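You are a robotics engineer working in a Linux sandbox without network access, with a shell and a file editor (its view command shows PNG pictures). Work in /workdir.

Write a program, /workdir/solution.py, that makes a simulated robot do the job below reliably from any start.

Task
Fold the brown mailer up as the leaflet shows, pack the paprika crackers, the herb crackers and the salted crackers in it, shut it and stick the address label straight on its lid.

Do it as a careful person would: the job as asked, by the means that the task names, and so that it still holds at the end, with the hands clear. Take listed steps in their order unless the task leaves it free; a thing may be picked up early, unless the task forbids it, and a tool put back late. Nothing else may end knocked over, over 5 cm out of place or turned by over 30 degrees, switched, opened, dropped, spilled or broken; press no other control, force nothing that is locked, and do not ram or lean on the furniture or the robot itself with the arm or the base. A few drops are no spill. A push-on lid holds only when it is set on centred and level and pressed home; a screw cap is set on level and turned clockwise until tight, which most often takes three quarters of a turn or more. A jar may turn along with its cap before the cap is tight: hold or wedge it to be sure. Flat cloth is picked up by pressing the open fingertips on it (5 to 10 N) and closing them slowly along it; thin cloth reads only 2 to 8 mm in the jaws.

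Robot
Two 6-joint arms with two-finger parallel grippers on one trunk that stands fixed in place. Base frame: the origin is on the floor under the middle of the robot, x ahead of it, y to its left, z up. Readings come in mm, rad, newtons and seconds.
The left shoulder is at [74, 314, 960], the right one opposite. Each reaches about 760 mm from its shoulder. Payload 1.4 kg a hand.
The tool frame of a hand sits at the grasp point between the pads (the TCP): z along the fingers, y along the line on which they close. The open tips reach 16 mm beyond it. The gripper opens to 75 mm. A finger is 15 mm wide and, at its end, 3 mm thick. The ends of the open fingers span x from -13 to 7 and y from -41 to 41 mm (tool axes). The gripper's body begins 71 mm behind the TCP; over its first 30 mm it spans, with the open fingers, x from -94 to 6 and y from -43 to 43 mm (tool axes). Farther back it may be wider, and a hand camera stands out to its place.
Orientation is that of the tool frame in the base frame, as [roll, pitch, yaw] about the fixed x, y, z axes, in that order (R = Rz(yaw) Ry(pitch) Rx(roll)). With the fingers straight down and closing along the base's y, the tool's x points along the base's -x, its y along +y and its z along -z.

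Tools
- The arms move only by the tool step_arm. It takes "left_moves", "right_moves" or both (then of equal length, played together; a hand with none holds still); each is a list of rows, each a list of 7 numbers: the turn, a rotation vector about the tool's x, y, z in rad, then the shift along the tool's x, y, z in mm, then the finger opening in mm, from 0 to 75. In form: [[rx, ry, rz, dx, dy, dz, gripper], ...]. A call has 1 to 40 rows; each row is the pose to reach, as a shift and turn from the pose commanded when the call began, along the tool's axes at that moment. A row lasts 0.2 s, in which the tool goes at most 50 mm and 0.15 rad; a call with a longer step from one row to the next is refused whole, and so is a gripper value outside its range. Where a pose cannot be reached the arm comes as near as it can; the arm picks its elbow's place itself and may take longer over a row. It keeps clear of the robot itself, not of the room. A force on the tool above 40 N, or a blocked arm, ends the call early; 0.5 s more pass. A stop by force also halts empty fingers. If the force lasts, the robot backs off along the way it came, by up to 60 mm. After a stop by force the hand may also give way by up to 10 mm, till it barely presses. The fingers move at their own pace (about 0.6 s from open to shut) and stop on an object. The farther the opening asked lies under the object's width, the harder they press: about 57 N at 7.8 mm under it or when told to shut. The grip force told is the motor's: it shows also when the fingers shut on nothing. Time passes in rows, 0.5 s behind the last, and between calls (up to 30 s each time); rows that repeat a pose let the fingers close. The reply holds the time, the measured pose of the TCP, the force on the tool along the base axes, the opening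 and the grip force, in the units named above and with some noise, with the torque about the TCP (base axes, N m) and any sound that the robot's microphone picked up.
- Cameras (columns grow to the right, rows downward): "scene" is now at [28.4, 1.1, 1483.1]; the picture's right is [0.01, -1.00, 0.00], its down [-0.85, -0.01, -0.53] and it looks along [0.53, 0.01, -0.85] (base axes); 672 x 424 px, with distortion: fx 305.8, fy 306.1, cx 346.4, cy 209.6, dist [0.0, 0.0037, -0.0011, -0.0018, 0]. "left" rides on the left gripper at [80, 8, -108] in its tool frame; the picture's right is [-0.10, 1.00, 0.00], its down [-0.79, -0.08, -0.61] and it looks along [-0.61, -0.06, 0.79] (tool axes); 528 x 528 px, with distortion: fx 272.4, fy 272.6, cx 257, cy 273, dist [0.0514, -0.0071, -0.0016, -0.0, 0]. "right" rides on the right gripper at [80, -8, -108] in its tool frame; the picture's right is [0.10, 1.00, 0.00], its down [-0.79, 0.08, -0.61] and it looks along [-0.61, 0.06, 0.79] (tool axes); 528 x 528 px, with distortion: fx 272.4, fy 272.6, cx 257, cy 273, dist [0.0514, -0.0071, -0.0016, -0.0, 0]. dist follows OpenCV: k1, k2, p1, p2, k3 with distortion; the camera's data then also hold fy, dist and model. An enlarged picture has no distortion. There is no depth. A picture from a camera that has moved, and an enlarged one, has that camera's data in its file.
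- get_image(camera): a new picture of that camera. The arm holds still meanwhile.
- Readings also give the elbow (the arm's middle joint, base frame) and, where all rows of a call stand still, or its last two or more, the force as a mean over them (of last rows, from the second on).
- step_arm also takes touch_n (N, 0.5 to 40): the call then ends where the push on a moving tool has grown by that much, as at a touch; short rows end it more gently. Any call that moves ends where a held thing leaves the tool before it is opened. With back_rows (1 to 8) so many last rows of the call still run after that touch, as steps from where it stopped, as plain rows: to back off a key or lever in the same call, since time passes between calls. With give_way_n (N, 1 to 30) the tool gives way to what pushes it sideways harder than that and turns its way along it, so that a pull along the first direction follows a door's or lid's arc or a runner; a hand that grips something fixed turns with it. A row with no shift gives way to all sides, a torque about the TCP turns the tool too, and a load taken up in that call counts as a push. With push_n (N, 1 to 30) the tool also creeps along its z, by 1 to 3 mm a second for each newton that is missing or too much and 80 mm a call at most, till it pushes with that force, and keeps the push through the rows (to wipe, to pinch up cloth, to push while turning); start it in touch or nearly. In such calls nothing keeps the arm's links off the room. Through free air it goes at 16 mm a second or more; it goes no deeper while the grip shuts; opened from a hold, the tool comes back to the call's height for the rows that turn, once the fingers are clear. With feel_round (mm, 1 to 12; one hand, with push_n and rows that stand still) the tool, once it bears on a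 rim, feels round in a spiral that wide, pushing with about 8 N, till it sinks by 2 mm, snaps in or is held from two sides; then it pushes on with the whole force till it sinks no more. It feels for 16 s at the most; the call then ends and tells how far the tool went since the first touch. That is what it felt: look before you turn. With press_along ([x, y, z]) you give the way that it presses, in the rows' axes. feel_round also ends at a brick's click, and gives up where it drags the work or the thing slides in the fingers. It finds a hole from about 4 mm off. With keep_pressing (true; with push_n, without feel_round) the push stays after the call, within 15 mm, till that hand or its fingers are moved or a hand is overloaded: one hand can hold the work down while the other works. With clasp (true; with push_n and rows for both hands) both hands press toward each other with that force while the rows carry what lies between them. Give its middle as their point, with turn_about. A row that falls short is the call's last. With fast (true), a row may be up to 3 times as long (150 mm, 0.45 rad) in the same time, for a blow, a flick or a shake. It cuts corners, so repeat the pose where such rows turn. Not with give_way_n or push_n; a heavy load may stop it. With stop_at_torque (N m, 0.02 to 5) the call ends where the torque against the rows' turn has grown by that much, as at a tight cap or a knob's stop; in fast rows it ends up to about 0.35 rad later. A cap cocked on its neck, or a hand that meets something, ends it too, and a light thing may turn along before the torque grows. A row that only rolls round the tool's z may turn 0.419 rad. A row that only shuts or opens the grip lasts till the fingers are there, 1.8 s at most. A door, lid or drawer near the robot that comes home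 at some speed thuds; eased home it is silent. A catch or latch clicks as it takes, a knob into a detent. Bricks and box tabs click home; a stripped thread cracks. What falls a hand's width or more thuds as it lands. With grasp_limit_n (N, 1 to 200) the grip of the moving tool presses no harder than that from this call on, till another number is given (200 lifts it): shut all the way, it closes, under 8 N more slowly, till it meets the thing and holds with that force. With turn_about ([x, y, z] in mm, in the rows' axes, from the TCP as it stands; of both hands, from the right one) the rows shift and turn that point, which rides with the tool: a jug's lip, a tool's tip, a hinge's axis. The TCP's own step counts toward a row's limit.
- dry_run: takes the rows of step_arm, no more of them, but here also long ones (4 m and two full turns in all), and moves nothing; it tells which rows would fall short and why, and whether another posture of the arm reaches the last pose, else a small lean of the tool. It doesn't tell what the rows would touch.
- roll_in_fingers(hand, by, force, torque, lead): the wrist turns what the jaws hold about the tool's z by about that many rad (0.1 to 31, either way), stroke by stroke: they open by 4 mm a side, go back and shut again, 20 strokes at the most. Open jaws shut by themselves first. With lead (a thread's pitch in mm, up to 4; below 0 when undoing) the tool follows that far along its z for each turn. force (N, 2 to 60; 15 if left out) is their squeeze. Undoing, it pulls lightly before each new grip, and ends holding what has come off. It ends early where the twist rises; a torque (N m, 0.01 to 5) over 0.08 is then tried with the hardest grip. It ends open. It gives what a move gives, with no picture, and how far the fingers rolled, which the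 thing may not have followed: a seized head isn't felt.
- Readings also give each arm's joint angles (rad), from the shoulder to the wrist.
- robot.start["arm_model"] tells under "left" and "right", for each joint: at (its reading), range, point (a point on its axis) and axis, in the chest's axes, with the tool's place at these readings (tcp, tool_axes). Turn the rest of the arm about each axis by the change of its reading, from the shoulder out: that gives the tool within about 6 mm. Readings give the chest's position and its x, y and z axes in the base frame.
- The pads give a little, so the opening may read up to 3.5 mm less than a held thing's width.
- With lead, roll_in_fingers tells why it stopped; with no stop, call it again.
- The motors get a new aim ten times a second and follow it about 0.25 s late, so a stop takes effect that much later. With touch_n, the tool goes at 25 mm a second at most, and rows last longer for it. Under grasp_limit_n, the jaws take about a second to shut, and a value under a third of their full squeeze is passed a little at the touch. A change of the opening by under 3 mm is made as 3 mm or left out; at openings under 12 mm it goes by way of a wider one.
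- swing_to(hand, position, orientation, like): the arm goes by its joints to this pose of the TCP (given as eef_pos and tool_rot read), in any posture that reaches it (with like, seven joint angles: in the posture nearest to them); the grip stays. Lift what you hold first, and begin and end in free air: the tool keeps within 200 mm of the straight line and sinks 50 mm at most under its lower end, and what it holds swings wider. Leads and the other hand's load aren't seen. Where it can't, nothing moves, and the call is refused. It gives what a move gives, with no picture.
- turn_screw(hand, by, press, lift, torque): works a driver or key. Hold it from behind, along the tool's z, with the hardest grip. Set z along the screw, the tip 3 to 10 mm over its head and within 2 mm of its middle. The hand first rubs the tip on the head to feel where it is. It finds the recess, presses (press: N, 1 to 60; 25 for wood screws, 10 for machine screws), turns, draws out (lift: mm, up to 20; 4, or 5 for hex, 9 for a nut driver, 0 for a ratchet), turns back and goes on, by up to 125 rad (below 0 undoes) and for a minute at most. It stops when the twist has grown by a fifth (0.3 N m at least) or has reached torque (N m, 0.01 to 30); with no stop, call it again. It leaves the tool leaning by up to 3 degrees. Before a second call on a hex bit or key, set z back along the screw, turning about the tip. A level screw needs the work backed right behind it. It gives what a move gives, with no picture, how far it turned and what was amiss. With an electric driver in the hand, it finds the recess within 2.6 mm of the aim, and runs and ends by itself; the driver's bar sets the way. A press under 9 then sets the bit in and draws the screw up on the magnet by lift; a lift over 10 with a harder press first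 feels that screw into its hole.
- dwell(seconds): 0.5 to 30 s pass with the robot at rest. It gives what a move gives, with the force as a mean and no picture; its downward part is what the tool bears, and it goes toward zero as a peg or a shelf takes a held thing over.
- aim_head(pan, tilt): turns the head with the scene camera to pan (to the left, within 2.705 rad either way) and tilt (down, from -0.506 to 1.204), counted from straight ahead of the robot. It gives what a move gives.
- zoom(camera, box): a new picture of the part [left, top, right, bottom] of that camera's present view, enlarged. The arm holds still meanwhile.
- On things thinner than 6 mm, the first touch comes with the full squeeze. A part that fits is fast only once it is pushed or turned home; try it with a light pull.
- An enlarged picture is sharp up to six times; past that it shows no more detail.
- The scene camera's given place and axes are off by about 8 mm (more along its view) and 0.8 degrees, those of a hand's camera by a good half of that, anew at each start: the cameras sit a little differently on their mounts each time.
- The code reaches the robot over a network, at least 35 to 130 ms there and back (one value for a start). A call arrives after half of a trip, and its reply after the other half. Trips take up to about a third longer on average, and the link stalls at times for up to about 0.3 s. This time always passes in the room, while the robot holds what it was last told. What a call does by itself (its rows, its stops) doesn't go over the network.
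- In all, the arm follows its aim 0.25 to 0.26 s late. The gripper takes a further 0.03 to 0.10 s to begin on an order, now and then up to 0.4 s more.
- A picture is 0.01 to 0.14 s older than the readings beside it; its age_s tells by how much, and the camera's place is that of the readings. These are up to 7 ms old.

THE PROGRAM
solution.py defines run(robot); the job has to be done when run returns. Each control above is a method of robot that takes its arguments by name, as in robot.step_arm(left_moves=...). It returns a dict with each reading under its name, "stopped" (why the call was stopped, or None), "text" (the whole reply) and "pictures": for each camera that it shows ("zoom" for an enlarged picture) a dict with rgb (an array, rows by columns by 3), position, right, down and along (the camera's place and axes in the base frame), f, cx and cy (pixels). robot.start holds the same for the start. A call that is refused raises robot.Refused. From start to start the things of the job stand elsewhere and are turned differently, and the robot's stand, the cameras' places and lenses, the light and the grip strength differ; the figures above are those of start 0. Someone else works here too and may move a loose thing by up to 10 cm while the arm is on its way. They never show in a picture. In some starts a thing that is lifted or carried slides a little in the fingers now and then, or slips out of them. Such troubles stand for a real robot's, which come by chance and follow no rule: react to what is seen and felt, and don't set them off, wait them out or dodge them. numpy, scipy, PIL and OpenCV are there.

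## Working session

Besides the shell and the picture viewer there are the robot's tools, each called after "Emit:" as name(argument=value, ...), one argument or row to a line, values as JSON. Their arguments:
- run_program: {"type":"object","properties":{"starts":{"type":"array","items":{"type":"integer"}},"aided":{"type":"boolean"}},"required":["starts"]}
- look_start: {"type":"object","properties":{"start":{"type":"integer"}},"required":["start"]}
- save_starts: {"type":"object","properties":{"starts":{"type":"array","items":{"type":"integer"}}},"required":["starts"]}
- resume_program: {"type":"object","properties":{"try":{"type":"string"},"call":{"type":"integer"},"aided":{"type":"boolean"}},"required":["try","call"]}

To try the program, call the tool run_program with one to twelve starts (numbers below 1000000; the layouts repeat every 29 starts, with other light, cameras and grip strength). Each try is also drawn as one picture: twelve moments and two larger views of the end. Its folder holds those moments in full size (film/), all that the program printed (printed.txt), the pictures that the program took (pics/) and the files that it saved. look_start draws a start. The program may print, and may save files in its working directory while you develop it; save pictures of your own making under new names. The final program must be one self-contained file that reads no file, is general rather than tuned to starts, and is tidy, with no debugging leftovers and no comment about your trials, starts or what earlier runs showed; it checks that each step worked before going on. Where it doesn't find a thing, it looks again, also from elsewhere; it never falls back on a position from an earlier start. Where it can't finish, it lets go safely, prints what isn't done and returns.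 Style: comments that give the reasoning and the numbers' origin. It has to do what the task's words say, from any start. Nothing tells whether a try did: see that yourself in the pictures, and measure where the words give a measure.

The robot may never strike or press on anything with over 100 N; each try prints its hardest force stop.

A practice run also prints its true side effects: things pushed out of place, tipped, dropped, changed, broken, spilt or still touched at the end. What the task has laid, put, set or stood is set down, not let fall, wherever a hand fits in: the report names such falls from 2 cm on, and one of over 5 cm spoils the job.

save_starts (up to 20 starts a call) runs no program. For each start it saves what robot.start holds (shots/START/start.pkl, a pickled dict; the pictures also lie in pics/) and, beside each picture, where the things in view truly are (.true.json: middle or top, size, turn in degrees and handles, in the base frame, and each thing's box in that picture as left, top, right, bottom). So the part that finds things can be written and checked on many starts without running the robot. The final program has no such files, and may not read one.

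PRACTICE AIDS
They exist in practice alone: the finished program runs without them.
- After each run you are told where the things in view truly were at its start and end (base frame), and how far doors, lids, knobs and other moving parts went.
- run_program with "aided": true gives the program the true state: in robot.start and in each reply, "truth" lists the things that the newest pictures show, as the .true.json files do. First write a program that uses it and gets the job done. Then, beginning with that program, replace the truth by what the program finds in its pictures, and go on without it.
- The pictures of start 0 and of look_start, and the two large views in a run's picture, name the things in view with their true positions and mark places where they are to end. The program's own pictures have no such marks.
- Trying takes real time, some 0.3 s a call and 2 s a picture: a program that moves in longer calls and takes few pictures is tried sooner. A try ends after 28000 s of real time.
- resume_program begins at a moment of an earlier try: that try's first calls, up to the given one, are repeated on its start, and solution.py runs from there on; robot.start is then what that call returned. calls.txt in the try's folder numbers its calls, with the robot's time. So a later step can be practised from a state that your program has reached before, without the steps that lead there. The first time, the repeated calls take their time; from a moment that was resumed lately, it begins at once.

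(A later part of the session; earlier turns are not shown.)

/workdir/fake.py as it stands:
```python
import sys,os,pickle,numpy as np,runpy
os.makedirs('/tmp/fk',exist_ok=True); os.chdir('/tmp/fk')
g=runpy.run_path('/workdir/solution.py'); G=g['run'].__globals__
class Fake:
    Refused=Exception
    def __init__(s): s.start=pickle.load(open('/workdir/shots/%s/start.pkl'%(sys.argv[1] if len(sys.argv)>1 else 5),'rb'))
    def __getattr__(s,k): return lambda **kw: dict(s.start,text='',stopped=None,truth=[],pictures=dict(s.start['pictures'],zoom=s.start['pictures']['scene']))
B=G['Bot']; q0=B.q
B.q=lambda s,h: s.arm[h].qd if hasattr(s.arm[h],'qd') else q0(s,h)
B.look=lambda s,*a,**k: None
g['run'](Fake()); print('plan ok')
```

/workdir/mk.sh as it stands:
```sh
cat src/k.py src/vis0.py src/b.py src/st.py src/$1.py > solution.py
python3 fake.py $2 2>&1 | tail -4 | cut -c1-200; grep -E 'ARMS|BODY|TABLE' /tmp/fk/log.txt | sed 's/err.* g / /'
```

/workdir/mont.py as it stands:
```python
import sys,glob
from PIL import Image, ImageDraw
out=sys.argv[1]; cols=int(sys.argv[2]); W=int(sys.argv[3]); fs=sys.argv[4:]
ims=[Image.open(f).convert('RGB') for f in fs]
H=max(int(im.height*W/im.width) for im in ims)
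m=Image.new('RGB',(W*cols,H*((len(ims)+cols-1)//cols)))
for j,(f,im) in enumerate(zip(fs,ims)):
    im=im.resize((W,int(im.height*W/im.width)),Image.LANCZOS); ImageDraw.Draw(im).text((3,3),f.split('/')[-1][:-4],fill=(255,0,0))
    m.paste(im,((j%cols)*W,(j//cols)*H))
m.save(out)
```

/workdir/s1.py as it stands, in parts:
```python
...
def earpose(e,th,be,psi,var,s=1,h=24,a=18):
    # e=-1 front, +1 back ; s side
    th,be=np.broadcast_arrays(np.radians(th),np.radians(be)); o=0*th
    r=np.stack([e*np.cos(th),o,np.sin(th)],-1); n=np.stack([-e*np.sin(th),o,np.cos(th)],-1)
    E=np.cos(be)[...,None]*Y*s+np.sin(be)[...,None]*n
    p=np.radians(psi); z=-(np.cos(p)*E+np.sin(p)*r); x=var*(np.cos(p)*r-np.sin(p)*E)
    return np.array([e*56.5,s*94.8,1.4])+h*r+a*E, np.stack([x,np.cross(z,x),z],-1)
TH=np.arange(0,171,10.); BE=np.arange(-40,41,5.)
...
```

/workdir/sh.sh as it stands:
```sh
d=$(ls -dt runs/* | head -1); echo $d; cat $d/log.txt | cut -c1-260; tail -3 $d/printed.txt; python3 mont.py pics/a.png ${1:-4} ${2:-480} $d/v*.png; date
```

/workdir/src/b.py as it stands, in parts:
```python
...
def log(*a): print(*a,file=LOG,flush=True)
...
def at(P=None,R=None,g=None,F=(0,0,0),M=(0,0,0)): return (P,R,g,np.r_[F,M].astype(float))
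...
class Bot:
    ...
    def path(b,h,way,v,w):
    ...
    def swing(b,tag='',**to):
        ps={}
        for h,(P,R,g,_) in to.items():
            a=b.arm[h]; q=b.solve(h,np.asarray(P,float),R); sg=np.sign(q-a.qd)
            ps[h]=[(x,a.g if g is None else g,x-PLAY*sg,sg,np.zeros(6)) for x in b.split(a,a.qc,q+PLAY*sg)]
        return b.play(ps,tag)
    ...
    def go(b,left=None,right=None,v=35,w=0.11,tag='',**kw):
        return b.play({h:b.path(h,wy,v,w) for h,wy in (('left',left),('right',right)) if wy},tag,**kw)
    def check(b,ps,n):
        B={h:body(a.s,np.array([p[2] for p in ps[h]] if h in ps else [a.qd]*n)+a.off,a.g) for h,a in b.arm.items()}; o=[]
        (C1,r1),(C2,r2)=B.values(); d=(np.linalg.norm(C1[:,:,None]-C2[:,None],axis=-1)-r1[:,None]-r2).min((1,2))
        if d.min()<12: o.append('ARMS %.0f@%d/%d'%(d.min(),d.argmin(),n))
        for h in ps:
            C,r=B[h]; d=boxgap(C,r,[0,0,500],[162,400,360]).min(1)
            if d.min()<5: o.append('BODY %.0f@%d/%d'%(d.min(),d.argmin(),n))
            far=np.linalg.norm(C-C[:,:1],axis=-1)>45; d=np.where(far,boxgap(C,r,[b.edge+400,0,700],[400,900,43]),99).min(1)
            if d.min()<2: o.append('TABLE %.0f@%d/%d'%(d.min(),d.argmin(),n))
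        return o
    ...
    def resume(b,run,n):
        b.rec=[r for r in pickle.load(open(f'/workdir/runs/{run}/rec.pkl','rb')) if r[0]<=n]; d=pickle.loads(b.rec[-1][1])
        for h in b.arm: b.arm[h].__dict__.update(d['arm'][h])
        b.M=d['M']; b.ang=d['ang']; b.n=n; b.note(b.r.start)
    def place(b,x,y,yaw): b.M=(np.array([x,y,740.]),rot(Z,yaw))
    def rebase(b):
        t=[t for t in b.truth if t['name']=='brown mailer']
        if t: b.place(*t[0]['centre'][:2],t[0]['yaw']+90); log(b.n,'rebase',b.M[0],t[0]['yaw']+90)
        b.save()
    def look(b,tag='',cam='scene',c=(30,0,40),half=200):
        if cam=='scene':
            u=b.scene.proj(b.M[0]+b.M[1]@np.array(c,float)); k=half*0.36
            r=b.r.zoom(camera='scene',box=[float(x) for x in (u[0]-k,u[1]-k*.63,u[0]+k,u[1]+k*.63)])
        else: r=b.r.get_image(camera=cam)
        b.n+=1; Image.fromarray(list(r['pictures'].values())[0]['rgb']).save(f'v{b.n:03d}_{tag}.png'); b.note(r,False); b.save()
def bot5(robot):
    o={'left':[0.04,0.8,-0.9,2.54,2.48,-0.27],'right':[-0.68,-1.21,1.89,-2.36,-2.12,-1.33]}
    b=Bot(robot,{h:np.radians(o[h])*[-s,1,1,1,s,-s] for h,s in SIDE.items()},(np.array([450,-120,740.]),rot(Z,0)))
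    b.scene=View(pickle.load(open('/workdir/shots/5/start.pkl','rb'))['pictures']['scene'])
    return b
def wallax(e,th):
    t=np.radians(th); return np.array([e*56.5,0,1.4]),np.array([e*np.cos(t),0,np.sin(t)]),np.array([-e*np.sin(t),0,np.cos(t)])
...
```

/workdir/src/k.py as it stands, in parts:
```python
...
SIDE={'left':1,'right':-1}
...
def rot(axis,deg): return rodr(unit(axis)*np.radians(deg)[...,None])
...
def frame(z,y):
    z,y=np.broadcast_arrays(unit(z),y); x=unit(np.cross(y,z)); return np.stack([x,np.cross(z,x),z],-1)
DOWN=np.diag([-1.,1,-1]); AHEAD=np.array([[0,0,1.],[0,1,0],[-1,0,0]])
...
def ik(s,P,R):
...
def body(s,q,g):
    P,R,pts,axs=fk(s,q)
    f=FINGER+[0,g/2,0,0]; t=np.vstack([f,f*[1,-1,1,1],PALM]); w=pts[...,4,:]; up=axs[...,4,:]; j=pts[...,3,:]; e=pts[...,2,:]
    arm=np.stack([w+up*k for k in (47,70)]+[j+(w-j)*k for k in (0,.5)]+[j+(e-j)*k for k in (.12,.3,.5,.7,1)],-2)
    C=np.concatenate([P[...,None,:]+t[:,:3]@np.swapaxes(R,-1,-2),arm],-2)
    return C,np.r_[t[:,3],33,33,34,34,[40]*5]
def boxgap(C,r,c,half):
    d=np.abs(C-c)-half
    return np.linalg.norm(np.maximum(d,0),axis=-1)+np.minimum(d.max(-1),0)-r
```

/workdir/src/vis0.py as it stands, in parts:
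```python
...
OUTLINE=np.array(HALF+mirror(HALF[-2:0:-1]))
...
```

```bash
cd /workdir; cat > s4.py <<'E'
from s1 import *
BE=np.arange(-45,61,7.5); TH=np.array([0,10,20,30,40,50,60,75,90,105,120,135,150,160,170.])
def feas(e,psi,var,c,yaw,h=26,a=18):
    out=np.full(len(TH),99.)
    for lift in (0,20):
        P,R=earpose(e,TH[:,None],BE[None,:],psi,var,h=h,a=a); Rz=rot(Z,yaw); P=P@Rz.T+[*c,740+lift]; R=Rz@R
        q,sl=ik(1,P,R); C,r=body(1,q,3)
        low=C[...,2]-r-743-np.where(C[...,1]>c[1]+240,22,0)
        low=np.where(np.linalg.norm(C-P[...,None,:],axis=-1)>35,low,99).min(-1)
        bd=boxgap(C,r,[0,0,500],[162,400,360]).min(-1)
        ok=(sl>0.1)&(low>5)&(bd>5)&((lift==0)|(TH[:,None]<130))
        out=np.minimum(out,np.where(ok,np.abs(BE)[None,:],99).min(1))
    return out
for e in (-1,1):
  for var in (1,-1):
    print('wall',e,'var',var)
    for cx,cy in ((380,-60),(450,-120),(380,0),(470,120)):
        res=[]
        for yaw in range(-40,41,10):
          for psi in range(20,71,10):
            o=feas(e,psi,var,(cx,cy),yaw); ok=o<50
            n=np.argmin(np.r_[ok[-2::-1],False]); res.append((-n-.5*ok[-1]+o[ok].max(initial=0)/200+abs(yaw)/400,yaw,psi,''.join('-' if x>90 else str(int(np.ceil(x/10))) for x in o)))
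        print(cx,cy,*[r[1:] for r in sorted(res)[:4]])
E
python3 s4.py
```

```text
wall -1 var 1
380 -60 (40, 40, '-----6666---543') (30, 20, '-6533456-----54') (40, 30, '--666666------4') (0, 60, '----11111100---')
450 -120 (40, 20, '53356666---5333') (40, 30, '54566666---5433') (40, 40, '--6666666---553') (30, 20, '43333456------3')
380 0 (40, 30, '--655555------4') (0, 40, '--63332101-----') (0, 60, '----31000000---') (-10, 50, '--322110000----')
470 120 (0, 40, '33333321012----') (-10, 20, '33333----------') (-10, 60, '63221000002----') (10, 30, '32222223--2----')
wall -1 var -1
380 -60 (0, 30, '-53321114112223') (0, 40, '--4320000001224') (-10, 40, '--321000000134-') (10, 30, '---532112112223')
450 -120 (10, 30, '533211112112223') (0, 30, '-33211114112224') (20, 30, '643210000001123') (10, 40, '-53200000001224')
380 0 (0, 40, '---432000001234') (10, 30, '---533212112223') (-10, 40, '---21000000134-') (0, 50, '--653200000024-')
470 120 (30, 40, '-55433100000134') (40, 30, '654433310001123') (20, 40, '--5431000000234') (40, 40, '-64332100000124')
wall 1 var 1
380 -60 (20, 70, '-----2233333335') (-10, 40, '------100002333') (0, 50, '------000003333') (-20, 40, '------210002333')
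450 -120 (30, 70, '------344455444') (0, 40, '-------11223333') (10, 50, '-------22223333') (10, 60, '-------22221123')
380 0 (-10, 40, '-----2100002333') (0, 50, '-----1000003333') (10, 60, '-----0000100235') (20, 70, '-----112223223-')
470 120 (20, 50, '-----1100001223') (30, 60, '-----0001110235') (40, 70, '-----1122333235') (0, 40, '------320123333')
wall 1 var -1
380 -60 (20, 30, '321111113112334') (20, 40, '531000000001235') (30, 40, '52100000000134-') (10, 30, '-31111113112233')
450 -120 (20, 30, '-21111113112223') (30, 30, '631111112112223') (40, 30, '632111110001133') (30, 40, '-21000000000124')
380 0 (20, 30, '331111113112334') (30, 40, '53100000000134-') (20, 40, '-32000000001335') (30, 30, '631111112112345')
470 120 (40, 30, '632111110002334') (40, 40, '-42000000001334') (30, 30, '-3211111211223-') (30, 40, '--3210000000234')
```

```bash
cd /workdir; cat > src/st.py <<'E'
def push_out(b,d):
    R=rot(Y,-45)@DOWN; P=np.array([275.5+16,0,0])
    b.swing(right=at(P+[-20,0,50],R,70))
    b.go(right=[at(P+[0,0,15])]); b.go(right=[at(P+[0,0,4],F=[0,0,-2]),at(P+[-9-d,0,4],F=[-2,0,-2])],v=12,tag='push')
    b.go(right=[at(P+[-d,0,30]),at(P+[-d-60,0,120])])
def pick_ear(b,yaw=-35,el=45,roll=-10,g=36):
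    Rm=b.M[1]; R=Rm.T@rot(Z,yaw)@rot(X,el)@rot(Y,roll)@frame(-Y,-Z); m=R[:,1]*np.sign(R[2,1])
    low=np.array([-82,126,-12.])+m*g/2; out=Rm.T@[0,1,0]
    b.swing(left=at(low+out*40+Z*90,R,g))
    b.go(left=[at(low+out*40),at(low)],v=15,tag='under')
    P=low-m*g/2+Z*30
    b.go(left=[at(P+m*g/2)]+[at(P+m*x/2,R,x) for x in (28,20,12,4,0,0,0)],v=10,tag='shut')
    return P,R
def crank_plan(b,e,psi,ths,var=-1,h=26,a=18):
    BE=np.arange(-40,61,5.); L=np.array([0,8,16,24.]); cost=[]
    for th in ths:
        PR=[earpose(e,th,be,psi,var,h=h,a=a) for be in BE]; P=np.array([p for p,_ in PR])[:,None]+L[:,None]*Z; R=np.array([r for _,r in PR])[:,None]
        P=P@b.M[1].T+b.M[0]; q,sl=ik(1,P,b.M[1]@R); C,r=body(1,q,3)
        low=np.where(np.linalg.norm(C-P[...,None,:],axis=-1)>35,C[...,2]-r-743,99).min(-1); bd=boxgap(C,r,[0,0,500],[162,400,360]).min(-1)
        cost.append(np.abs(BE)[:,None]+L*(1 if th<125 else 10)+30*np.maximum(0,8-np.minimum(low,bd))+3000*np.maximum(0,.1-sl))
    S=np.array([(x,y) for x in BE for y in L]); T=((S[:,None]-S)**2).sum(-1)*.1; tot=cost[0].ravel(); back=[]
    for c in cost[1:]: t=tot[:,None]+T; back.append(t.argmin(0)); tot=t.min(0)+c.ravel()
    i=[tot.argmin()]
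    for k in back[::-1]: i.append(k[i[-1]])
    log('plan',tot.min(),S[i[::-1]].T)
    return S[i[::-1]]
E
cat > src/e8.py <<'E'
def run(robot):
    b=bot5(robot); b.edge=280
    b.swing(left=at([-60,450,170],DOWN),right=at([-100,-330,200],rot(Y,-20)@DOWN)); b.look('a')
    push_out(b,450-280-56); b.swing(right=at([-100,-330,200],rot(Y,-20)@DOWN),tag='park')
    b.place(336,-120,0); b.rebase()
    P,R=pick_ear(b); b.look('b',half=300)
    b.go(left=[at(P+Z*30+X*30)],tag='up')
    b.place(420,-120,0)
    for be in (35,60,80):
        P,R=earpose(-1,0,be,-30,1,h=26,a=26); b.go(left=[at(P+Z*8,R)],v=15,tag='bend%d'%be)
    b.look('c')
E
bash mk.sh e8
```

```text
  File "/workdir/solution.py", line 109, in solve
    if sl<0.01: raise RuntimeError(f'unreachable {h} {P} {np.degrees(q)}')
                ^^^^^^^^^^^^^^^^^^^^^^^^^^^^^^^^^^^^^^^^^^^^^^^^^^^^^^^^^^
RuntimeError: unreachable right [271.5   0.   50. ] [ 17.7  85.2 -76.2  37.4 -12.4  12.7]
```

```bash
cd /workdir; python3 - <<'E'
import re
s=open('src/st.py').read()
new='''def both(f): return {h:f(s) for h,s in SIDE.items()}
def push_out(b,to):
    R=rot(Y,-12)@DOWN; P=lambda s,x,z: np.array([x,s*188,z])
    b.swing(**both(lambda s:at(P(s,70,60),R,0)))
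    b.go(**both(lambda s:[at(P(s,70,10))]))
    b.go(**both(lambda s:[at(P(s,70,1),F=[0,0,-2]),at(P(s,60,1),F=[-1.5,0,-2])]),v=5,tag='touch')
    b.place(*to)
    b.go(**both(lambda s:[at(P(s,60,1),R,F=[-1.5,0,-2])]*2),v=12,tag='push')
    b.go(**both(lambda s:[at(P(s,68,15)),at(P(s,75,80))]))
'''
s=new+s[s.index('def pick_ear'):]
open('src/st.py','w').write(s)
E
sed -i 's/push_out(b,450-280-56)/push_out(b,(336,-120,0))/' src/e8.py; bash mk.sh e8
```

```text
  File "/workdir/solution.py", line 109, in solve
    if sl<0.01: raise RuntimeError(f'unreachable {h} {P} {np.degrees(q)}')
                ^^^^^^^^^^^^^^^^^^^^^^^^^^^^^^^^^^^^^^^^^^^^^^^^^^^^^^^^^^
RuntimeError: unreachable left [-82.5  99.3  35. ] [-36.1  79.  -57.9  89.2 -24.6 -29. ]
```

```bash
cd /workdir; sed -i 's/b.place(420,-120,0)/b.place(420,-120,20)/' src/e8.py; bash mk.sh e8
```

```text
plan ok
```

Emit:
run_program(
  starts=[5],
  aided=true,
)

```text
start 5: the program ran to its end; ended at 27 s after 17 calls; force stops 0; side effects: none; picture: runs/028_start5/film.png
truly, at the start (base frame, mm): brown mailer middle [450.0, -120.0, 741.0], turned -90.0 degrees; paprika crackers middle [415.0, 313.0, 753.0], turned -174.0 degrees; brown mailer inside top [454.0, -120.0, 743.0], turned -90.0 degrees; herb crackers middle [419.0, 238.0, 753.0], turned 179.0 degrees; salted crackers middle [422.0, 163.0, 753.0], turned -175.0 degrees; address label middle [442.0, -450.0, 815.0], turned -90.0 degrees; brown mailer right front ear middle [366.0, -240.0, 741.0], turned to -0.0 degrees (shut 90.0, open 0.0); brown mailer front wall middle [365.0, -120.0, 741.0], turned to 0.0 degrees (shut 90.0, open 0.0); brown mailer right outer wall middle [450.0, -248.0, 741.0], turned to -0.0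 degrees (shut 90.0, open 0.0); brown mailer right wall top middle [450.0, -280.0, 741.0], turned to 0.0 degrees (shut 90.0, open 0.0); brown mailer right inner wall middle [450.0, -312.0, 741.0], turned to 0.0 degrees (shut 90.0, open 0.0); brown mailer left front ear middle [366.0, 0.0, 741.0], turned to -0.0 degrees (shut 90.0, open 0.0); brown mailer right back ear middle [534.0, -240.0, 741.0], turned to 0.0 degrees (shut 90.0, open 0.0); brown mailer back wall middle [536.0, -120.0, 741.0], turned to -0.0 degrees (shut 90.0, open 0.0); brown mailer left outer wall middle [450.0, 8.0, 741.0], turned to -0.0 degrees (shut 90.0, open 0.0); brown mailer left wall top middle [450.0, 40.0, 741.0], turned to 0.0 degrees (shut 90.0, open 0.0)
truly, at the end (base frame, mm): brown mailer middle [347.0, -147.0, 742.0], turned -86.0 degrees; paprika crackers middle [415.0, 313.0, 753.0], turned -175.0 degrees; brown mailer inside top [351.0, -146.0, 743.0], turned -86.0 degrees; herb crackers middle [419.0, 238.0, 753.0], turned 178.0 degrees; salted crackers middle [422.0, 163.0, 753.0], turned -176.0 degrees; address label middle [442.0, -450.0, 815.0], turned -90.0 degrees; brown mailer left outer wall middle [339.0, -19.0, 742.0], turned to -0.0 degrees (shut 90.0, open 0.0); brown mailer left wall top middle [337.0, 13.0, 742.0], turned to 0.1 degrees (shut 90.0, open 0.0); brown mailer left front ear middle [256.0, -32.0, 742.0], turned to 0.0 degrees (shut 90.0, open 0.0); brown mailer left inner wall middle [335.0, 45.0, 742.0], turned to 0.3 degrees (shut 90.0, open 0.0); brown mailer left back ear middle [424.0, -22.0, 742.0], turned to 0.1 degrees (shut 90.0, open 0.0); brown mailer front wall middle [262.0, -152.0, 741.0], turned to -0.0 degrees (shut 90.0, open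 0.0); brown mailer back wall middle [433.0, -141.0, 742.0], turned to -0.0 degrees (shut 90.0, open 0.0); brown mailer left lid wing middle [510.0, -28.0, 742.0], turned to 0.1 degrees (shut 90.0, open 0.0); brown mailer lid middle [516.0, -136.0, 741.0], turned to 0.0 degrees (shut 90.0, open 0.0); brown mailer right outer wall middle [355.0, -274.0, 742.0], turned to -0.0 degrees (shut 90.0, open 0.0)
truly, parts that move: brown mailer right front ear turns from 90 (shut) to 0 (open) degrees: -0 at the start, -0 to -0 on the way, 0 at the end; brown mailer front wall turns from 90 (shut) to 0 (open) degrees: 0 at the start, 0 to 0 on the way, -0 at the end; brown mailer right outer wall turns from 90 (shut) to 0 (open) degrees: -0 at the start, -0 to -0 on the way, -0 at the end; brown mailer right wall top turns from 90 (shut) to 0 (open) degrees: 0 at the start, 0 to 0 on the way, -0 at the end; brown mailer right inner wall turns from 90 (shut) to 0 (open) degrees: 0 at the start, 0 to 0.1 on the way, 0.1 at the end; brown mailer left front ear turns from 90 (shut) to 0 (open) degrees: -0 at the start, -0 to -0 on the way, 0 at the end; brown mailer right back ear turns from 90 (shut) to 0 (open) degrees: 0 at the start, 0 to 0.1 on the way, 0.1 at the end; brown mailer back wall turns from 90 (shut) to 0 (open) degrees: -0 at the start, -0 to -0 on the way, -0 at the end
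```

```bash
cd /workdir; bash sh.sh 3 560
```

```text
runs/028_start5
5 touch t=7 l err [ 2.8  0.3 -1.2] [ 0.1 -0.4  0.1] F [3 0 2] M [-3 -2  3] g 0.0
5 touch t=7 r err [3.8 0.7 0.5] [-0.1 -0.9 -0.1] F [2 1 2] M [-2 -3  5] g 0.0
        box [0 0 1] yaw 0 tilt 0
6 push t=10 l err [-0.7  3.5 -0.7] [ 1.  -0.1 -0. ] F [2 0 0] M [-1 -2  3] g 0.0
6 push t=10 r err [ 2.3  0.8 -0.6] [ 0.  -0.4 -0.1] F [3 2 1] M [-3  0  0] g 0.0
        box [5 2 2] yaw 0 tilt 0
8 park t=13 r err [-0.7  0.9 -0.5] [-0.5 -0.   0. ] F [ 1 -1  0] M [-3  2 -2] g 0.0
        box [1 2 2] yaw 0 tilt 0
8 rebase [ 337. -118.  740.] 0.0
10 under t=18 l err [-1.4 -0.2  3.1] [-0.   0.8  0.4] F [-1  2  3] M [ 1 -4 -3] g 35.9
        box [ 10 -28   2] yaw 4 tilt 0
11 shut t=21 l err [-1.2 -0.2  1.2] [-0.3  0.2 -0.1] F [0 0 0] M [-1 -1  2] g 0.0
        box [ 10 -29   2] yaw 4 tilt 0
13 up t=22 l err [-0.2 -0.9  1.3] [-0.3  0.3 -0.2] F [-2  0  1] M [-2 -1 -2] g 0.0
        box [ 10 -29   2] yaw 4 tilt 0
14 bend35 t=24 l err [-0.7  1.7 -0.7] [ 0.4  0.1 -0. ] F [0 0 1] M [ 0 -1  0] g 0.0
        box [-78   0   2] yaw 4 tilt 0
15 bend60 t=26 l err [ 0.3 -0.4  0.6] [-0.3  0.1 -0.1] F [-2  2  0] M [-2  1 -1] g 0.0
        box [-78   0   2] yaw 4 tilt 0
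16 bend80 t=27 l err [ 0.2 -0.4  0.4] [-0.2  0.1  0.1] F [-2  1  2] M [-5  1 -2] g 0.0
        box [-78   0   2] yaw 4 tilt 0
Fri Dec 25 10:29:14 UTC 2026
```

View /workdir/pics/a.png

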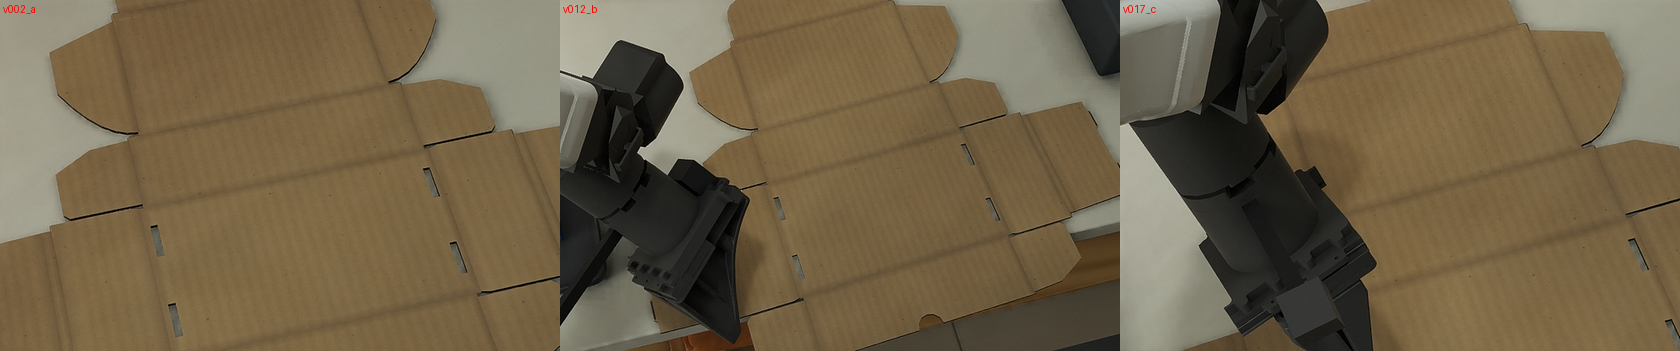

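```bash
cd /workdir; cat > s3.py <<'E'
import sys; sys.path.insert(0,'src')
from k import *
import itertools
from scipy import ndimage as ndi
exec(open('src/vis0.py').read())
m=np.zeros((600,600),np.uint8); cv2.fillPoly(m,[np.round(OUTLINE[:,::-1]+300).astype(int)],1); SD=ndi.distance_transform_edt(1-m)-ndi.distance_transform_edt(m)
sd=lambda p: SD[np.clip(p[...,0]+300,0,599).round().astype(int),np.clip(p[...,1]+300,0,599).round().astype(int)]
xs=lambda z: np.interp(-z,[0,24,46,64,73],[-6,-25,-47,-68,-94])
FACE=np.array([(x,0,z) for z in np.arange(0,-71,-4.) for x in np.linspace(xs(z),7,7)])
for ed in (232,255,280,340):
  for ey in (0,):
    G=np.array(list(itertools.product(range(-45,21,5),range(20,56,5),range(-40,31,10),(1,-1),(16,24,32,40),(12,18,24))),float)
    R=rot(Z,G[:,0])@rot(X,G[:,1])@rot(Y,G[:,2])@frame(np.tile(-Y,(len(G),1)),G[:,3:4]*Z)
    g=44; m=R[...,1]*np.sign(R[:,2,1:2]); tip=np.c_[ed-G[:,4],0*G[:,0]+ey,740-G[:,5]]
    q,sl=ik(1,tip+m*g/2,R); C,r=body(1,q,g)
    low=boxgap(C,r,[ed+400,0,700],[400,900,42]).min(-1); bd=boxgap(C,r,[0,0,500],[162,400,360]).min(-1)
    ok=(sl>.08)&(low>4)&(bd>5)&(C[:,:,2][:,[0,6,22,28]].max(1)>750); G,R,m=G[ok],R[ok],m[ok]
    F=FACE@np.swapaxes(R,1,2); F[...,2]-=G[:,5:6]; hit=(F[...,2]>-4)&(F[...,2]<8)
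    best=np.full(len(G),-99.); bx=np.zeros((len(G),2))
    for x in (-78,-86,-94):
        free=np.ones(len(G),bool)
        for y in range(160,105,-2):
            free&=np.where(hit,sd(F+[x,y,0]),99).min(1)>2
            v=np.where(free,-sd(np.array([x,y])),-99); u=v>best; best[u]=v[u]; bx[u]=x,y
    cost=np.abs(G[:,1]-25)*.3+np.degrees(np.abs(np.arcsin(m[:,0])))*.3-np.minimum(best,20)*2
    print(ed,ey,ok.sum(),*[(G[i].astype(int),bx[i].astype(int),int(best[i]),int(np.degrees(np.arcsin(m[i,0])))) for i in np.argsort(cost)[:4]],sep='\n  ')
E
python3 s3.py | sed 's/array//g'
```

```text
232
  0
  72
  (([-30,  40, -10,  -1,  24,  12]), ([-94, 152]), -4, -27)
  (([-30,  35, -20,  -1,  32,  12]), ([-86, 154]), -6, -34)
  (([-35,  40, -10,  -1,  32,  12]), ([-94, 154]), -6, -30)
  (([-35,  40, -10,  -1,  24,  12]), ([-94, 154]), -6, -30)
255
  0
  566
  (([-20,  30, -30,  -1,  40,  18]), ([-86, 148]), 1, -38)
  (([-20,  30, -20,  -1,  32,  12]), ([-94, 150]), -2, -28)
  (([-25,  30, -20,  -1,  40,  12]), ([-94, 150]), -2, -30)
  (([-20,  25, -30,  -1,  40,  12]), ([-86, 150]), -2, -36)
280
  0
  1097
  (([-10,  25,  20,   1,  24,  24]), ([-78, 120]), 29, 15)
  (([-5, 25, 20,  1, 16, 24]), ([-78, 120]), 29, 17)
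  (([-10,  30,  20,   1,  24,  24]), ([-86, 120]), 23, 14)
  (([ 0, 35, 10,  1, 16, 24]), ([-78, 126]), 23, 10)
340
  0
  3484
  (([10, 30,  0,  1, 16, 24]), ([-78, 116]), 31, 4)
  (([10, 30,  0,  1, 16, 18]), ([-78, 126]), 23, 4)
  (([10, 30,  0,  1, 24, 24]), ([-78, 116]), 31, 4)
  (([10, 30,  0,  1, 24, 18]), ([-78, 126]), 23, 4)
```

```bash
cd /workdir; python3 - <<'E'
s=open('src/st.py').read()
new='''def crease(th): return min(th/12.5,1)*0.14+0.0044*max(th-12.5,0)
def lift_front(b,yR=-30,t=17):
    RL=rot(X,-35)@rot(Z,-90)@DOWN; H=np.array([10,58,3.])
    R=rot(Y,-t)@rot(X,28)@rot(Z,90)@DOWN; m=R[:,1]*np.sign(R[0,1]); dn=rot(Y,-t)@-Z
    def B(th,g,gap=0,f=0.,load=1):
        o,r,n=wallax(-1,th); F=load*n*crease(th)/.057-f*r
        return at(o+57.5*r-1.4*n+yR*Y+dn*17+m*(g/2-gap),R,g,F)
    b.swing(left=at(H+Z*70,RL,60),right=at(B(0,75,10)[0]+Z*70,R,75))
    b.go(left=[at(H+Z*12)],right=[B(0,75,10,0,0)])
    b.go(left=[at(H,F=[0,0,-8]),at(H,F=[0,0,-14])],v=6,tag='hold')
    b.go(right=[B(0,75,0,0,0),B(0,75,0,4.5,0)],v=4,tag='press')
    for th in (6,15,30,45): b.go(right=[B(th,75,0,4.5-th/20)],v=4,tag='lift%d'%th)
    b.go(right=[B(45+(75-g)*.3,g,0,2) for g in range(70,10,-6)],v=6,tag='narrow')
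    P=B(73,3)[0]; M=[0,crease(73),0]
    b.go(right=[at(P,R,0,[0,0,-3],M)]*5,tag='shut')
    b.go(left=[at(H),at(H+[0,40,80])],v=15,tag='let go')
    o,r,n=wallax(-1,73)
    return lambda th,z=0,g=0,load=1: at(o+rot(Y,th-73)@(P-o)+Z*z,rot(Y,th-73)@R,g,[0,0,-load*crease(th)/.113],[0,load*crease(th),0])
'''
s=s[:s.index('def pick_ear')]+new+s[s.index('def crank_plan'):]
open('src/st.py','w').write(s)
E
cat > src/e8.py <<'E'
def run(robot):
    b=bot5(robot); b.edge=280
    b.swing(left=at([-60,450,170],DOWN),right=at([-100,-330,200],rot(Y,-20)@DOWN)); b.look('a')
    push_out(b,(280+94,-120,0)); b.rebase()
    w=lift_front(b); b.look('b',half=250)
    b.place(420,-120,10)
    b.go(right=[w(60,8,load=0)],v=15,tag='moved')
    b.go(right=[w(73),w(90),w(105)],tag='105')
    b.go(right=[w(80,load=.5),w(58,load=0)],tag='rest')
    b.go(right=[w(58,0,40,0)]*4+[w(58,70,40,0)],tag='off')
    b.look('c')
E
bash mk.sh e8
```

```text
plan ok
8  t=0 l  75.0 TABLE -3@1/2
8  t=0 r  75.0 TABLE -3@1/2
9 hold t=0 l  75.0 ARMS 11@1/4 TABLE -4@1/4
10 press t=0 r  75.0 ARMS 4@2/4 TABLE -2@0/4
11 lift6 t=0 r  75.0 ARMS 5@0/2
12 lift15 t=0 r  75.0 ARMS 10@0/3
17 let go t=0 l  75.0 TABLE -4@0/9
```

```bash
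cd /workdir; sed -i 's/far=np.linalg.norm(C-C\[:,:1\],axis=-1)>45/far=np.minimum(np.linalg.norm(C-C[:,:1],axis=-1),np.linalg.norm(C-C[:,len(FINGER),None],axis=-1))>30/' src/b.py; sed -i 's/yR=-30,t=17/yR=-38,t=17/; s/H=np.array(\[10,58,3.\])/H=np.array([14,60,3.])/' src/st.py; bash mk.sh e8
```

```text
plan ok
```

Emit:
run_program(
  starts=[5],
  aided=true,
)

```text
start 5: the program ran to its end; ended at 38 s after 24 calls; force stops 1, the hardest at 40 N; side effects: none; picture: runs/029_start5/film.png
truly, at the start (base frame, mm): brown mailer middle [450.0, -120.0, 741.0], turned -90.0 degrees; paprika crackers middle [415.0, 313.0, 753.0], turned -174.0 degrees; brown mailer inside top [454.0, -120.0, 743.0], turned -90.0 degrees; herb crackers middle [419.0, 238.0, 753.0], turned 179.0 degrees; salted crackers middle [422.0, 163.0, 753.0], turned -175.0 degrees; address label middle [442.0, -450.0, 815.0], turned -90.0 degrees; brown mailer right front ear middle [366.0, -240.0, 741.0], turned to -0.0 degrees (shut 90.0, open 0.0); brown mailer front wall middle [365.0, -120.0, 741.0], turned to 0.0 degrees (shut 90.0, open 0.0); brown mailer right outer wall middle [450.0, -248.0, 741.0], turned to -0.0 degrees (shut 90.0, open 0.0); brown mailer right wall top middle [450.0, -280.0, 741.0], turned to 0.0 degrees (shut 90.0, open 0.0); brown mailer right inner wall middle [450.0, -312.0, 741.0], turned to 0.0 degrees (shut 90.0, open 0.0); brown mailer left front ear middle [366.0, 0.0, 741.0], turned to -0.0 degrees (shut 90.0, open 0.0); brown mailer right back ear middle [534.0, -240.0, 741.0], turned to 0.0 degrees (shut 90.0, open 0.0); brown mailer back wall middle [536.0, -120.0, 741.0], turned to -0.0 degrees (shut 90.0, open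 0.0); brown mailer left outer wall middle [450.0, 8.0, 741.0], turned to -0.0 degrees (shut 90.0, open 0.0); brown mailer left wall top middle [450.0, 40.0, 741.0], turned to 0.0 degrees (shut 90.0, open 0.0)
truly, at the end (base frame, mm): brown mailer middle [437.0, -119.0, 742.0], turned -79.0 degrees; paprika crackers middle [415.0, 313.0, 753.0], turned -175.0 degrees; brown mailer inside top [441.0, -118.0, 743.0], turned -79.0 degrees; herb crackers middle [419.0, 238.0, 753.0], turned 178.0 degrees; salted crackers middle [422.0, 163.0, 753.0], turned -176.0 degrees; address label middle [442.0, -450.0, 815.0], turned -90.0 degrees; brown mailer left front ear middle [341.0, -15.0, 762.0], turned to 0.0 degrees (shut 90.0, open 0.0); brown mailer left outer wall middle [413.0, 7.0, 742.0], turned to 0.4 degrees (shut 90.0, open 0.0); brown mailer left wall top middle [407.0, 38.0, 742.0], turned to -0.0 degrees (shut 90.0, open 0.0); brown mailer front wall middle [363.0, -133.0, 763.0], turned to 48.7 degrees (shut 90.0, open 0.0); brown mailer left inner wall middle [401.0, 70.0, 742.0], turned to 0.0 degrees (shut 90.0, open 0.0); brown mailer right front ear middle [386.0, -250.0, 762.0], turned to 0.1 degrees (shut 90.0, open 0.0); brown mailer left back ear middle [497.0, 15.0, 742.0], turned to 1.2 degrees (shut 90.0, open 0.0); brown mailer right outer wall middle [461.0, -244.0, 742.0], turned to 0.6 degrees (shut 90.0, open 0.0); brown mailer back wall middle [521.0, -103.0, 742.0], turned to -0.0 degrees (shut 90.0, open 0.0); brown mailer right wall top middle [467.0, -276.0, 742.0], turned to -0.0 degrees (shut 90.0, open 0.0)
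truly, parts that move: brown mailer right front ear turns from 90 (shut) to 0 (open) degrees: -0 at the start, -0 to 0.1 on the way, 0.1 at the end; brown mailer front wall turns from 90 (shut) to 0 (open) degrees: 0 at the start, -0.1 to 99.5 on the way, 48.7 at the end; brown mailer right outer wall turns from 90 (shut) to 0 (open) degrees: -0 at the start, -0 to 1.8 on the way, 0.6 at the end; brown mailer right wall top turns from 90 (shut) to 0 (open) degrees: 0 at the start, -0.1 to 0 on the way, -0 at the end; brown mailer right inner wall turns from 90 (shut) to 0 (open) degrees: 0 at the start, 0 to 0.1 on the way, 0.1 at the end; brown mailer left front ear turns from 90 (shut) to 0 (open) degrees: -0 at the start, -0 to -0 on the way, 0 at the end; brown mailer right back ear turns from 90 (shut) to 0 (open) degrees: 0 at the start, 0 to 0 on the way, 0 at the end; brown mailer back wall turns from 90 (shut) to 0 (open) degrees: -0 at the start, -0 to 1.2 on the way, -0 at the end
```

```bash
cd /workdir; bash sh.sh 3 560
```

```text
runs/029_start5
5 touch t=7 l err [ 2.3 -0.  -1.3] [-0.2 -0.5  0.1] F [2 0 2] M [-1 -4  3] g 0.0
5 touch t=7 r err [5.  0.9 0.7] [ 0.1 -1.1 -0.1] F [3 0 2] M [-2 -5  6] g 0.0
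        box [0 0 1] yaw 0 tilt 0
6 push t=9 l err [ 1.3  2.5 -0.9] [ 0.7 -0.4  0.1] F [ 2 -1  1] M [ 0 -4  3] g 0.0
6 push t=9 r err [ 1.9  0.3 -0.2] [ 0.1 -0.6 -0.2] F [3 1 1] M [-2 -2  1] g 0.0
        box [6 2 1] yaw -1 tilt 0
7 rebase [ 375. -118.  740.] -1.0
9  t=15 l err [-1.1  0.9  1.1] [ 0.4  0.3 -0.1] F [0 0 0] M [-1  3  0] g 60.1 stopped in row 2 (right hand): the force on the tool passed its limit at 40 N (the readings are from after the stop); the commanded pose is now the me
9  t=15 r err [-0.6 -1.8  2.2] [-0.1 -0.1 -0.2] F [0 1 0] M [ 3 -1 -1] g 74.8 stopped in row 2 (right hand): the force on the tool passed its limit at 40 N (the readings are from after the stop); the commanded pose is now the me
10 hold t=16 l err [-4.2  7.2 -1.4] [ 2.1  1.  -0.1] F [-5  3 16] M [ -1 -40   3] g 59.7
        box [1 0 1] yaw -1 tilt 0
11 press t=18 r err [ 6.5 -2.1  2.5] [-0.6 -1.4 -0.2] F [-3 -1  1] M [-5  5  1] g 75.0
        box [6 0 2] yaw 0 tilt 0
12 lift6 t=18 r err [ 8.  -2.9  2.8] [-1.1 -1.4 -0.2] F [-2 -2 -1] M [-4  3  7] g 75.0
        box [ 7 -1  2] yaw 1 tilt 0 fw=6
13 lift15 t=20 r err [ 7.3 -3.2  2.8] [-1.  -1.7 -0.2] F [-3 -1 -4] M [-7 -8  6] g 75.0
        box [ 7 -1  2] yaw 1 tilt 0 fw=11
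14 lift30 t=21 r err [ 4.5 -4.9  0.9] [-1.5 -0.9 -0.4] F [-3 -2 -4] M [-7 -7  2] g 75.0
        box [10 -2  3] yaw 2 tilt 1 bw=1 fw=16 lbe=1 low=1
15 lift45 t=22 r err [ 4.1 -7.6 -1.1] [-2.  -0.9 -0.3] F [-3 -1 -4] M [-8 -4  8] g 75.0
        box [14 -3  5] yaw 4 tilt 2 bw=1 fw=25 lbe=2 low=2
16 narrow t=25 r err [19.3 -8.1  6. ] [-2.2 -4.  -1.8] F [-1 -1 -3] M [-6  5  5] g 16.6
        box [24 -1  2] yaw 7 tilt 0 fw=54 lbe=1 low=1
17 shut t=27 r err [14.2 -6.3  4.8] [-2.8 -4.1  1.2] F [ 1 -1  2] M [-44 -46  38] g 2.9
        box [23 -1  1] yaw 6 tilt 0 fw=64 lbe=1 low=1
18 let go t=30 l err [ 2.  -0.8  3.3] [-0.3 -0.4  0.1] F [ 0  0 -1] M [ 3 -4 -2] g 60.1
        box [26 -2  5] yaw 2 tilt 2 fw=63 lbe=1 low=1 row=2
20 moved t=31 r err [ 0.5 -1.5  0.5] [-1.  -0.1  0. ] F [-1  2  1] M [ -3 -14  -2] g 2.1
        box [10 -4  3] yaw 11 tilt 1 bw=1 fw=56 lbe=1 row=1
21 105 t=34 r err [ 8.5 -0.4 12.9] [-0.4 -1.8  0.3] F [ 1  0 13] M [-14 -23  20] g 2.1
        box [12 -3  1] yaw 11 tilt 0 fw=100 lbe=1 row=1
22 rest t=36 r err [6.8 2.  6.6] [ 0.5 -1.6  0.5] F [0 0 3] M [ -1 -10   0] g 2.0
        box [17 -2  1] yaw 11 tilt 0 fw=55 lbe=1 row=1
23 off t=38 r err [-0.3 -1.7  1.1] [-0.2  0.  -0.1] F [0 0 0] M [ 0 -5  4] g 40.0
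        box [17 -2  2] yaw 11 tilt 0 fw=49 lbe=1 row=1
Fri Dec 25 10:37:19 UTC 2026
```

View /workdir/pics/a.png

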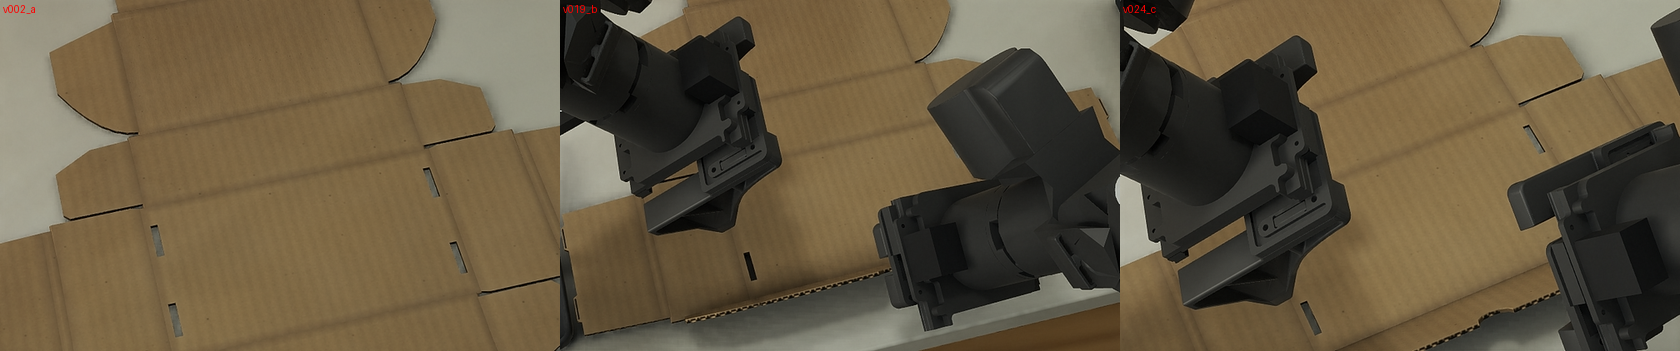

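```bash
cd /workdir; cat >> src/st.py <<'E'
def crank(b,e,psi,th0,top,rest,grab=True,h=26,a=18):
    ths=np.r_[np.arange(th0,top-5,10.),top]; S=crank_plan(b,e,psi,ths,h=h,a=a)
    def w(th,g=0,load=1,z=0,**k):
        be,lift=[np.interp(th,ths,S[:,i]) for i in (0,1)]; P,R=earpose(e,th,be,psi,-1,h=h,a=a,**k); m=load*crease(th)
        return at(P+Z*(lift+z),R,g,[0,0,-m/.113*(lift<4)*.7],[0,-e*m,0])
    if grab:
        b.swing(left=w(th0,26,0,40,back=70)); b.go(left=[w(th0,26,0,back=55)]); b.go(left=[w(th0,26,0)],v=12,tag='fork'); b.look('fork',cam='left')
        b.go(left=[w(th0,0,0)]*5,tag='shut'); b.look('shut')
    for part in np.array_split(ths[1:],4): b.go(left=[w(t) for t in part],tag='crank%d'%part[-1])
    b.look('top')
    b.go(left=[w(t,load=(t-rest)/(top-rest)) for t in np.linspace(top,rest,8)[1:]],tag='back')
    b.go(left=[w(rest,26,0)]*3+[w(rest,26,0,back=55),w(rest,26,0,40,back=70)],tag='off')
E
cat > src/e8.py <<'E'
def run(robot):
    b=bot5(robot); b.edge=280; b.resume('029_start5',24); b.rebase(); b.place(437,-119,11)
    b.swing(right=at([-100,-330,200],rot(Y,-20)@DOWN),left=at([-40,250,150],DOWN)); b.look('a')
    crank(b,-1,35,55,165,90)
    b.look('c')
E
bash mk.sh e8; grep plan -A1 /tmp/fk/log.txt
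```

```text
plan ok
plan 55.0 [[  0.   0.   0.   0.   0.   0.   0.   0.   0.  -5. -15. -20.]
 [  0.   0.   0.   0.   0.   0.   0.   0.   0.   0.   0.   0.]]
```

Emit:
resume_program(
  try="029_start5",
  call=24,
  aided=true,
)

```text
start 5: the program ran to its end; ended at 64 s after 16 calls; force stops 1, the hardest at 40 N; side effects: none; picture: runs/030_start5/film.png
truly, at the start (base frame, mm): brown mailer middle [450.0, -120.0, 741.0], turned -90.0 degrees; paprika crackers middle [415.0, 313.0, 753.0], turned -174.0 degrees; brown mailer inside top [454.0, -120.0, 743.0], turned -90.0 degrees; herb crackers middle [419.0, 238.0, 753.0], turned 179.0 degrees; salted crackers middle [422.0, 163.0, 753.0], turned -175.0 degrees; address label middle [442.0, -450.0, 815.0], turned -90.0 degrees; brown mailer right front ear middle [366.0, -240.0, 741.0], turned to -0.0 degrees (shut 90.0, open 0.0); brown mailer front wall middle [365.0, -120.0, 741.0], turned to 0.0 degrees (shut 90.0, open 0.0); brown mailer right outer wall middle [450.0, -248.0, 741.0], turned to -0.0 degrees (shut 90.0, open 0.0); brown mailer right wall top middle [450.0, -280.0, 741.0], turned to 0.0 degrees (shut 90.0, open 0.0); brown mailer right inner wall middle [450.0, -312.0, 741.0], turned to 0.0 degrees (shut 90.0, open 0.0); brown mailer left front ear middle [366.0, 0.0, 741.0], turned to -0.0 degrees (shut 90.0, open 0.0); brown mailer right back ear middle [534.0, -240.0, 741.0], turned to 0.0 degrees (shut 90.0, open 0.0); brown mailer back wall middle [536.0, -120.0, 741.0], turned to -0.0 degrees (shut 90.0, open 0.0); brown mailer left outer wall middle [450.0, 8.0, 741.0], turned to -0.0 degrees (shut 90.0, open 0.0); brown mailer left wall top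 middle [450.0, 40.0, 741.0], turned to 0.0 degrees (shut 90.0, open 0.0)
truly, at the end (base frame, mm): brown mailer middle [439.0, -119.0, 746.0], turned -79.0 degrees; paprika crackers middle [415.0, 313.0, 753.0], turned -175.0 degrees; brown mailer inside top [443.0, -118.0, 747.0], turned -79.0 degrees; herb crackers middle [419.0, 238.0, 753.0], turned 178.0 degrees; salted crackers middle [422.0, 163.0, 753.0], turned -176.0 degrees; address label middle [442.0, -450.0, 815.0], turned -90.0 degrees; brown mailer left front ear middle [359.0, -12.0, 778.0], turned to -0.9 degrees (shut 90.0, open 0.0); brown mailer left inner wall middle [403.0, 69.0, 747.0], turned to 0.0 degrees (shut 90.0, open 0.0); brown mailer left wall top middle [409.0, 38.0, 747.0], turned to -0.0 degrees (shut 90.0, open 0.0); brown mailer left outer wall middle [415.0, 6.0, 746.0], turned to 0.7 degrees (shut 90.0, open 0.0); brown mailer left back ear middle [499.0, 14.0, 742.0], turned to 1.3 degrees (shut 90.0, open 0.0); brown mailer front wall middle [381.0, -130.0, 779.0], turned to 80.3 degrees (shut 90.0, open 0.0); label feeder middle [485.0, -450.0, 777.0], turned -90.0 degrees; order tray middle [419.0, 238.0, 746.0], turned -178.0 degrees; brown mailer back wall middle [523.0, -103.0, 742.0], turned to 4.5 degrees (shut 90.0, open 0.0); brown mailer left lid wing middle [586.0, 19.0, 742.0], turned to 1.4 degrees (shut 90.0, open 0.0)
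truly, parts that move: brown mailer right front ear turns from 90 (shut) to 0 (open) degrees: -0 at the start, -5.1 to 0.1 on the way, -5.1 at the end; brown mailer front wall turns from 90 (shut) to 0 (open) degrees: 0 at the start, -0.1 to 144.8 on the way, 80.3 at the end; brown mailer right outer wall turns from 90 (shut) to 0 (open) degrees: -0 at the start, -0 to 1.8 on the way, 0.6 at the end; brown mailer right wall top turns from 90 (shut) to 0 (open) degrees: 0 at the start, -0.1 to 0 on the way, -0 at the end; brown mailer right inner wall turns from 90 (shut) to 0 (open) degrees: 0 at the start, 0 to 0.1 on the way, 0.1 at the end; brown mailer left front ear turns from 90 (shut) to 0 (open) degrees: -0 at the start, -16.1 to 1 on the way, -0.9 at the end; brown mailer right back ear turns from 90 (shut) to 0 (open) degrees: 0 at the start, 0 to 0 on the way, 0 at the end; brown mailer back wall turns from 90 (shut) to 0 (open) degrees: -0 at the start, -0 to 21.1 on the way, 4.5 at the end
```

```bash
cd /workdir; bash sh.sh 3 500
```

```text
runs/030_start5
        box [17 -2  2] yaw 11 tilt 0 fw=49 lbe=1 row=1
24 rebase [ 437. -119.  740.] 11.0
plan 55.0 [[  0.   0.   0.   0.   0.   0.   0.   0.   0.  -5. -15. -20.]
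 [  0.   0.   0.   0.   0.   0.   0.   0.   0.   0.   0.   0.]]
29 fork t=48 l err [ 1.  -3.4  3.8] [-0.6 -0.6 -0.2] F [0 0 0] M [-1  4  2] g 26.0
        box [ 2 -1  2] yaw 11 tilt 0 fw=49 lbe=1 lfe=1 llw=1
31 shut t=50 l err [ 0.8 -3.   2.1] [-0.6 -0.4  0.2] F [0 1 1] M [ 4 -4  0] g 2.1
        box [ 5 -2  2] yaw 10 tilt 1 bw=1 fw=54 lbe=1 lfe=-1 llw=1
33 crank85 t=52 l err [-1.7 -0.3  1. ] [-0.1  1.1  0.8] F [0 0 3] M [ -5 -15   5] g 2.1
        box [0 0 2] yaw 10 tilt 0 fw=86 lbe=1 lfe=-1 llw=1
34 crank115 t=54 l err [-2.   1.9 -0.2] [0.6 2.2 1.2] F [-1  0  4] M [ -6 -18  -2] g 2.1
        box [-2  0  2] yaw 10 tilt 0 fw=117 lbe=1 lfe=-2 llw=1
35 crank145 t=56 l err [-3.1 -0.  10.6] [-0.7  2.5  0.1] F [-2  3  7] M [ -1 -68  15] g 2.2
        box [-2 -2  9] yaw 11 tilt 7 bw=7 fw=140 lbe=1 lfe=-5 llw=1
36 crank165 t=58 l err [ 4.2 -5.7 33.1] [-4.4  2.1  0.4] F [-2  3 12] M [  -4 -106   27] g 2.3
        box [ 5 -8 22] yaw 12 tilt 21 bw=21 fw=145 lbe=1 lfe=-16 llw=1 low=3
38 back t=62 l err [-0.4 -2.2  2.7] [-0.5 -0.2 -0.3] F [1 0 0] M [ 3 -3 -3] g 2.1
        box [2 0 2] yaw 11 tilt 1 bw=4 fw=90 lbe=1 llw=1 low=1 rfe=-5
39 off t=64 l err [ 0.5 -2.3  1.6] [-0.7 -0.5  0.2] F [ 0 -1 -2] M [ 3 -3  2] g 26.1
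        box [2 0 6] yaw 11 tilt 4 bw=4 fw=80 lbe=1 lfe=-1 llw=1 low=1
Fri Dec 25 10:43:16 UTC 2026
```

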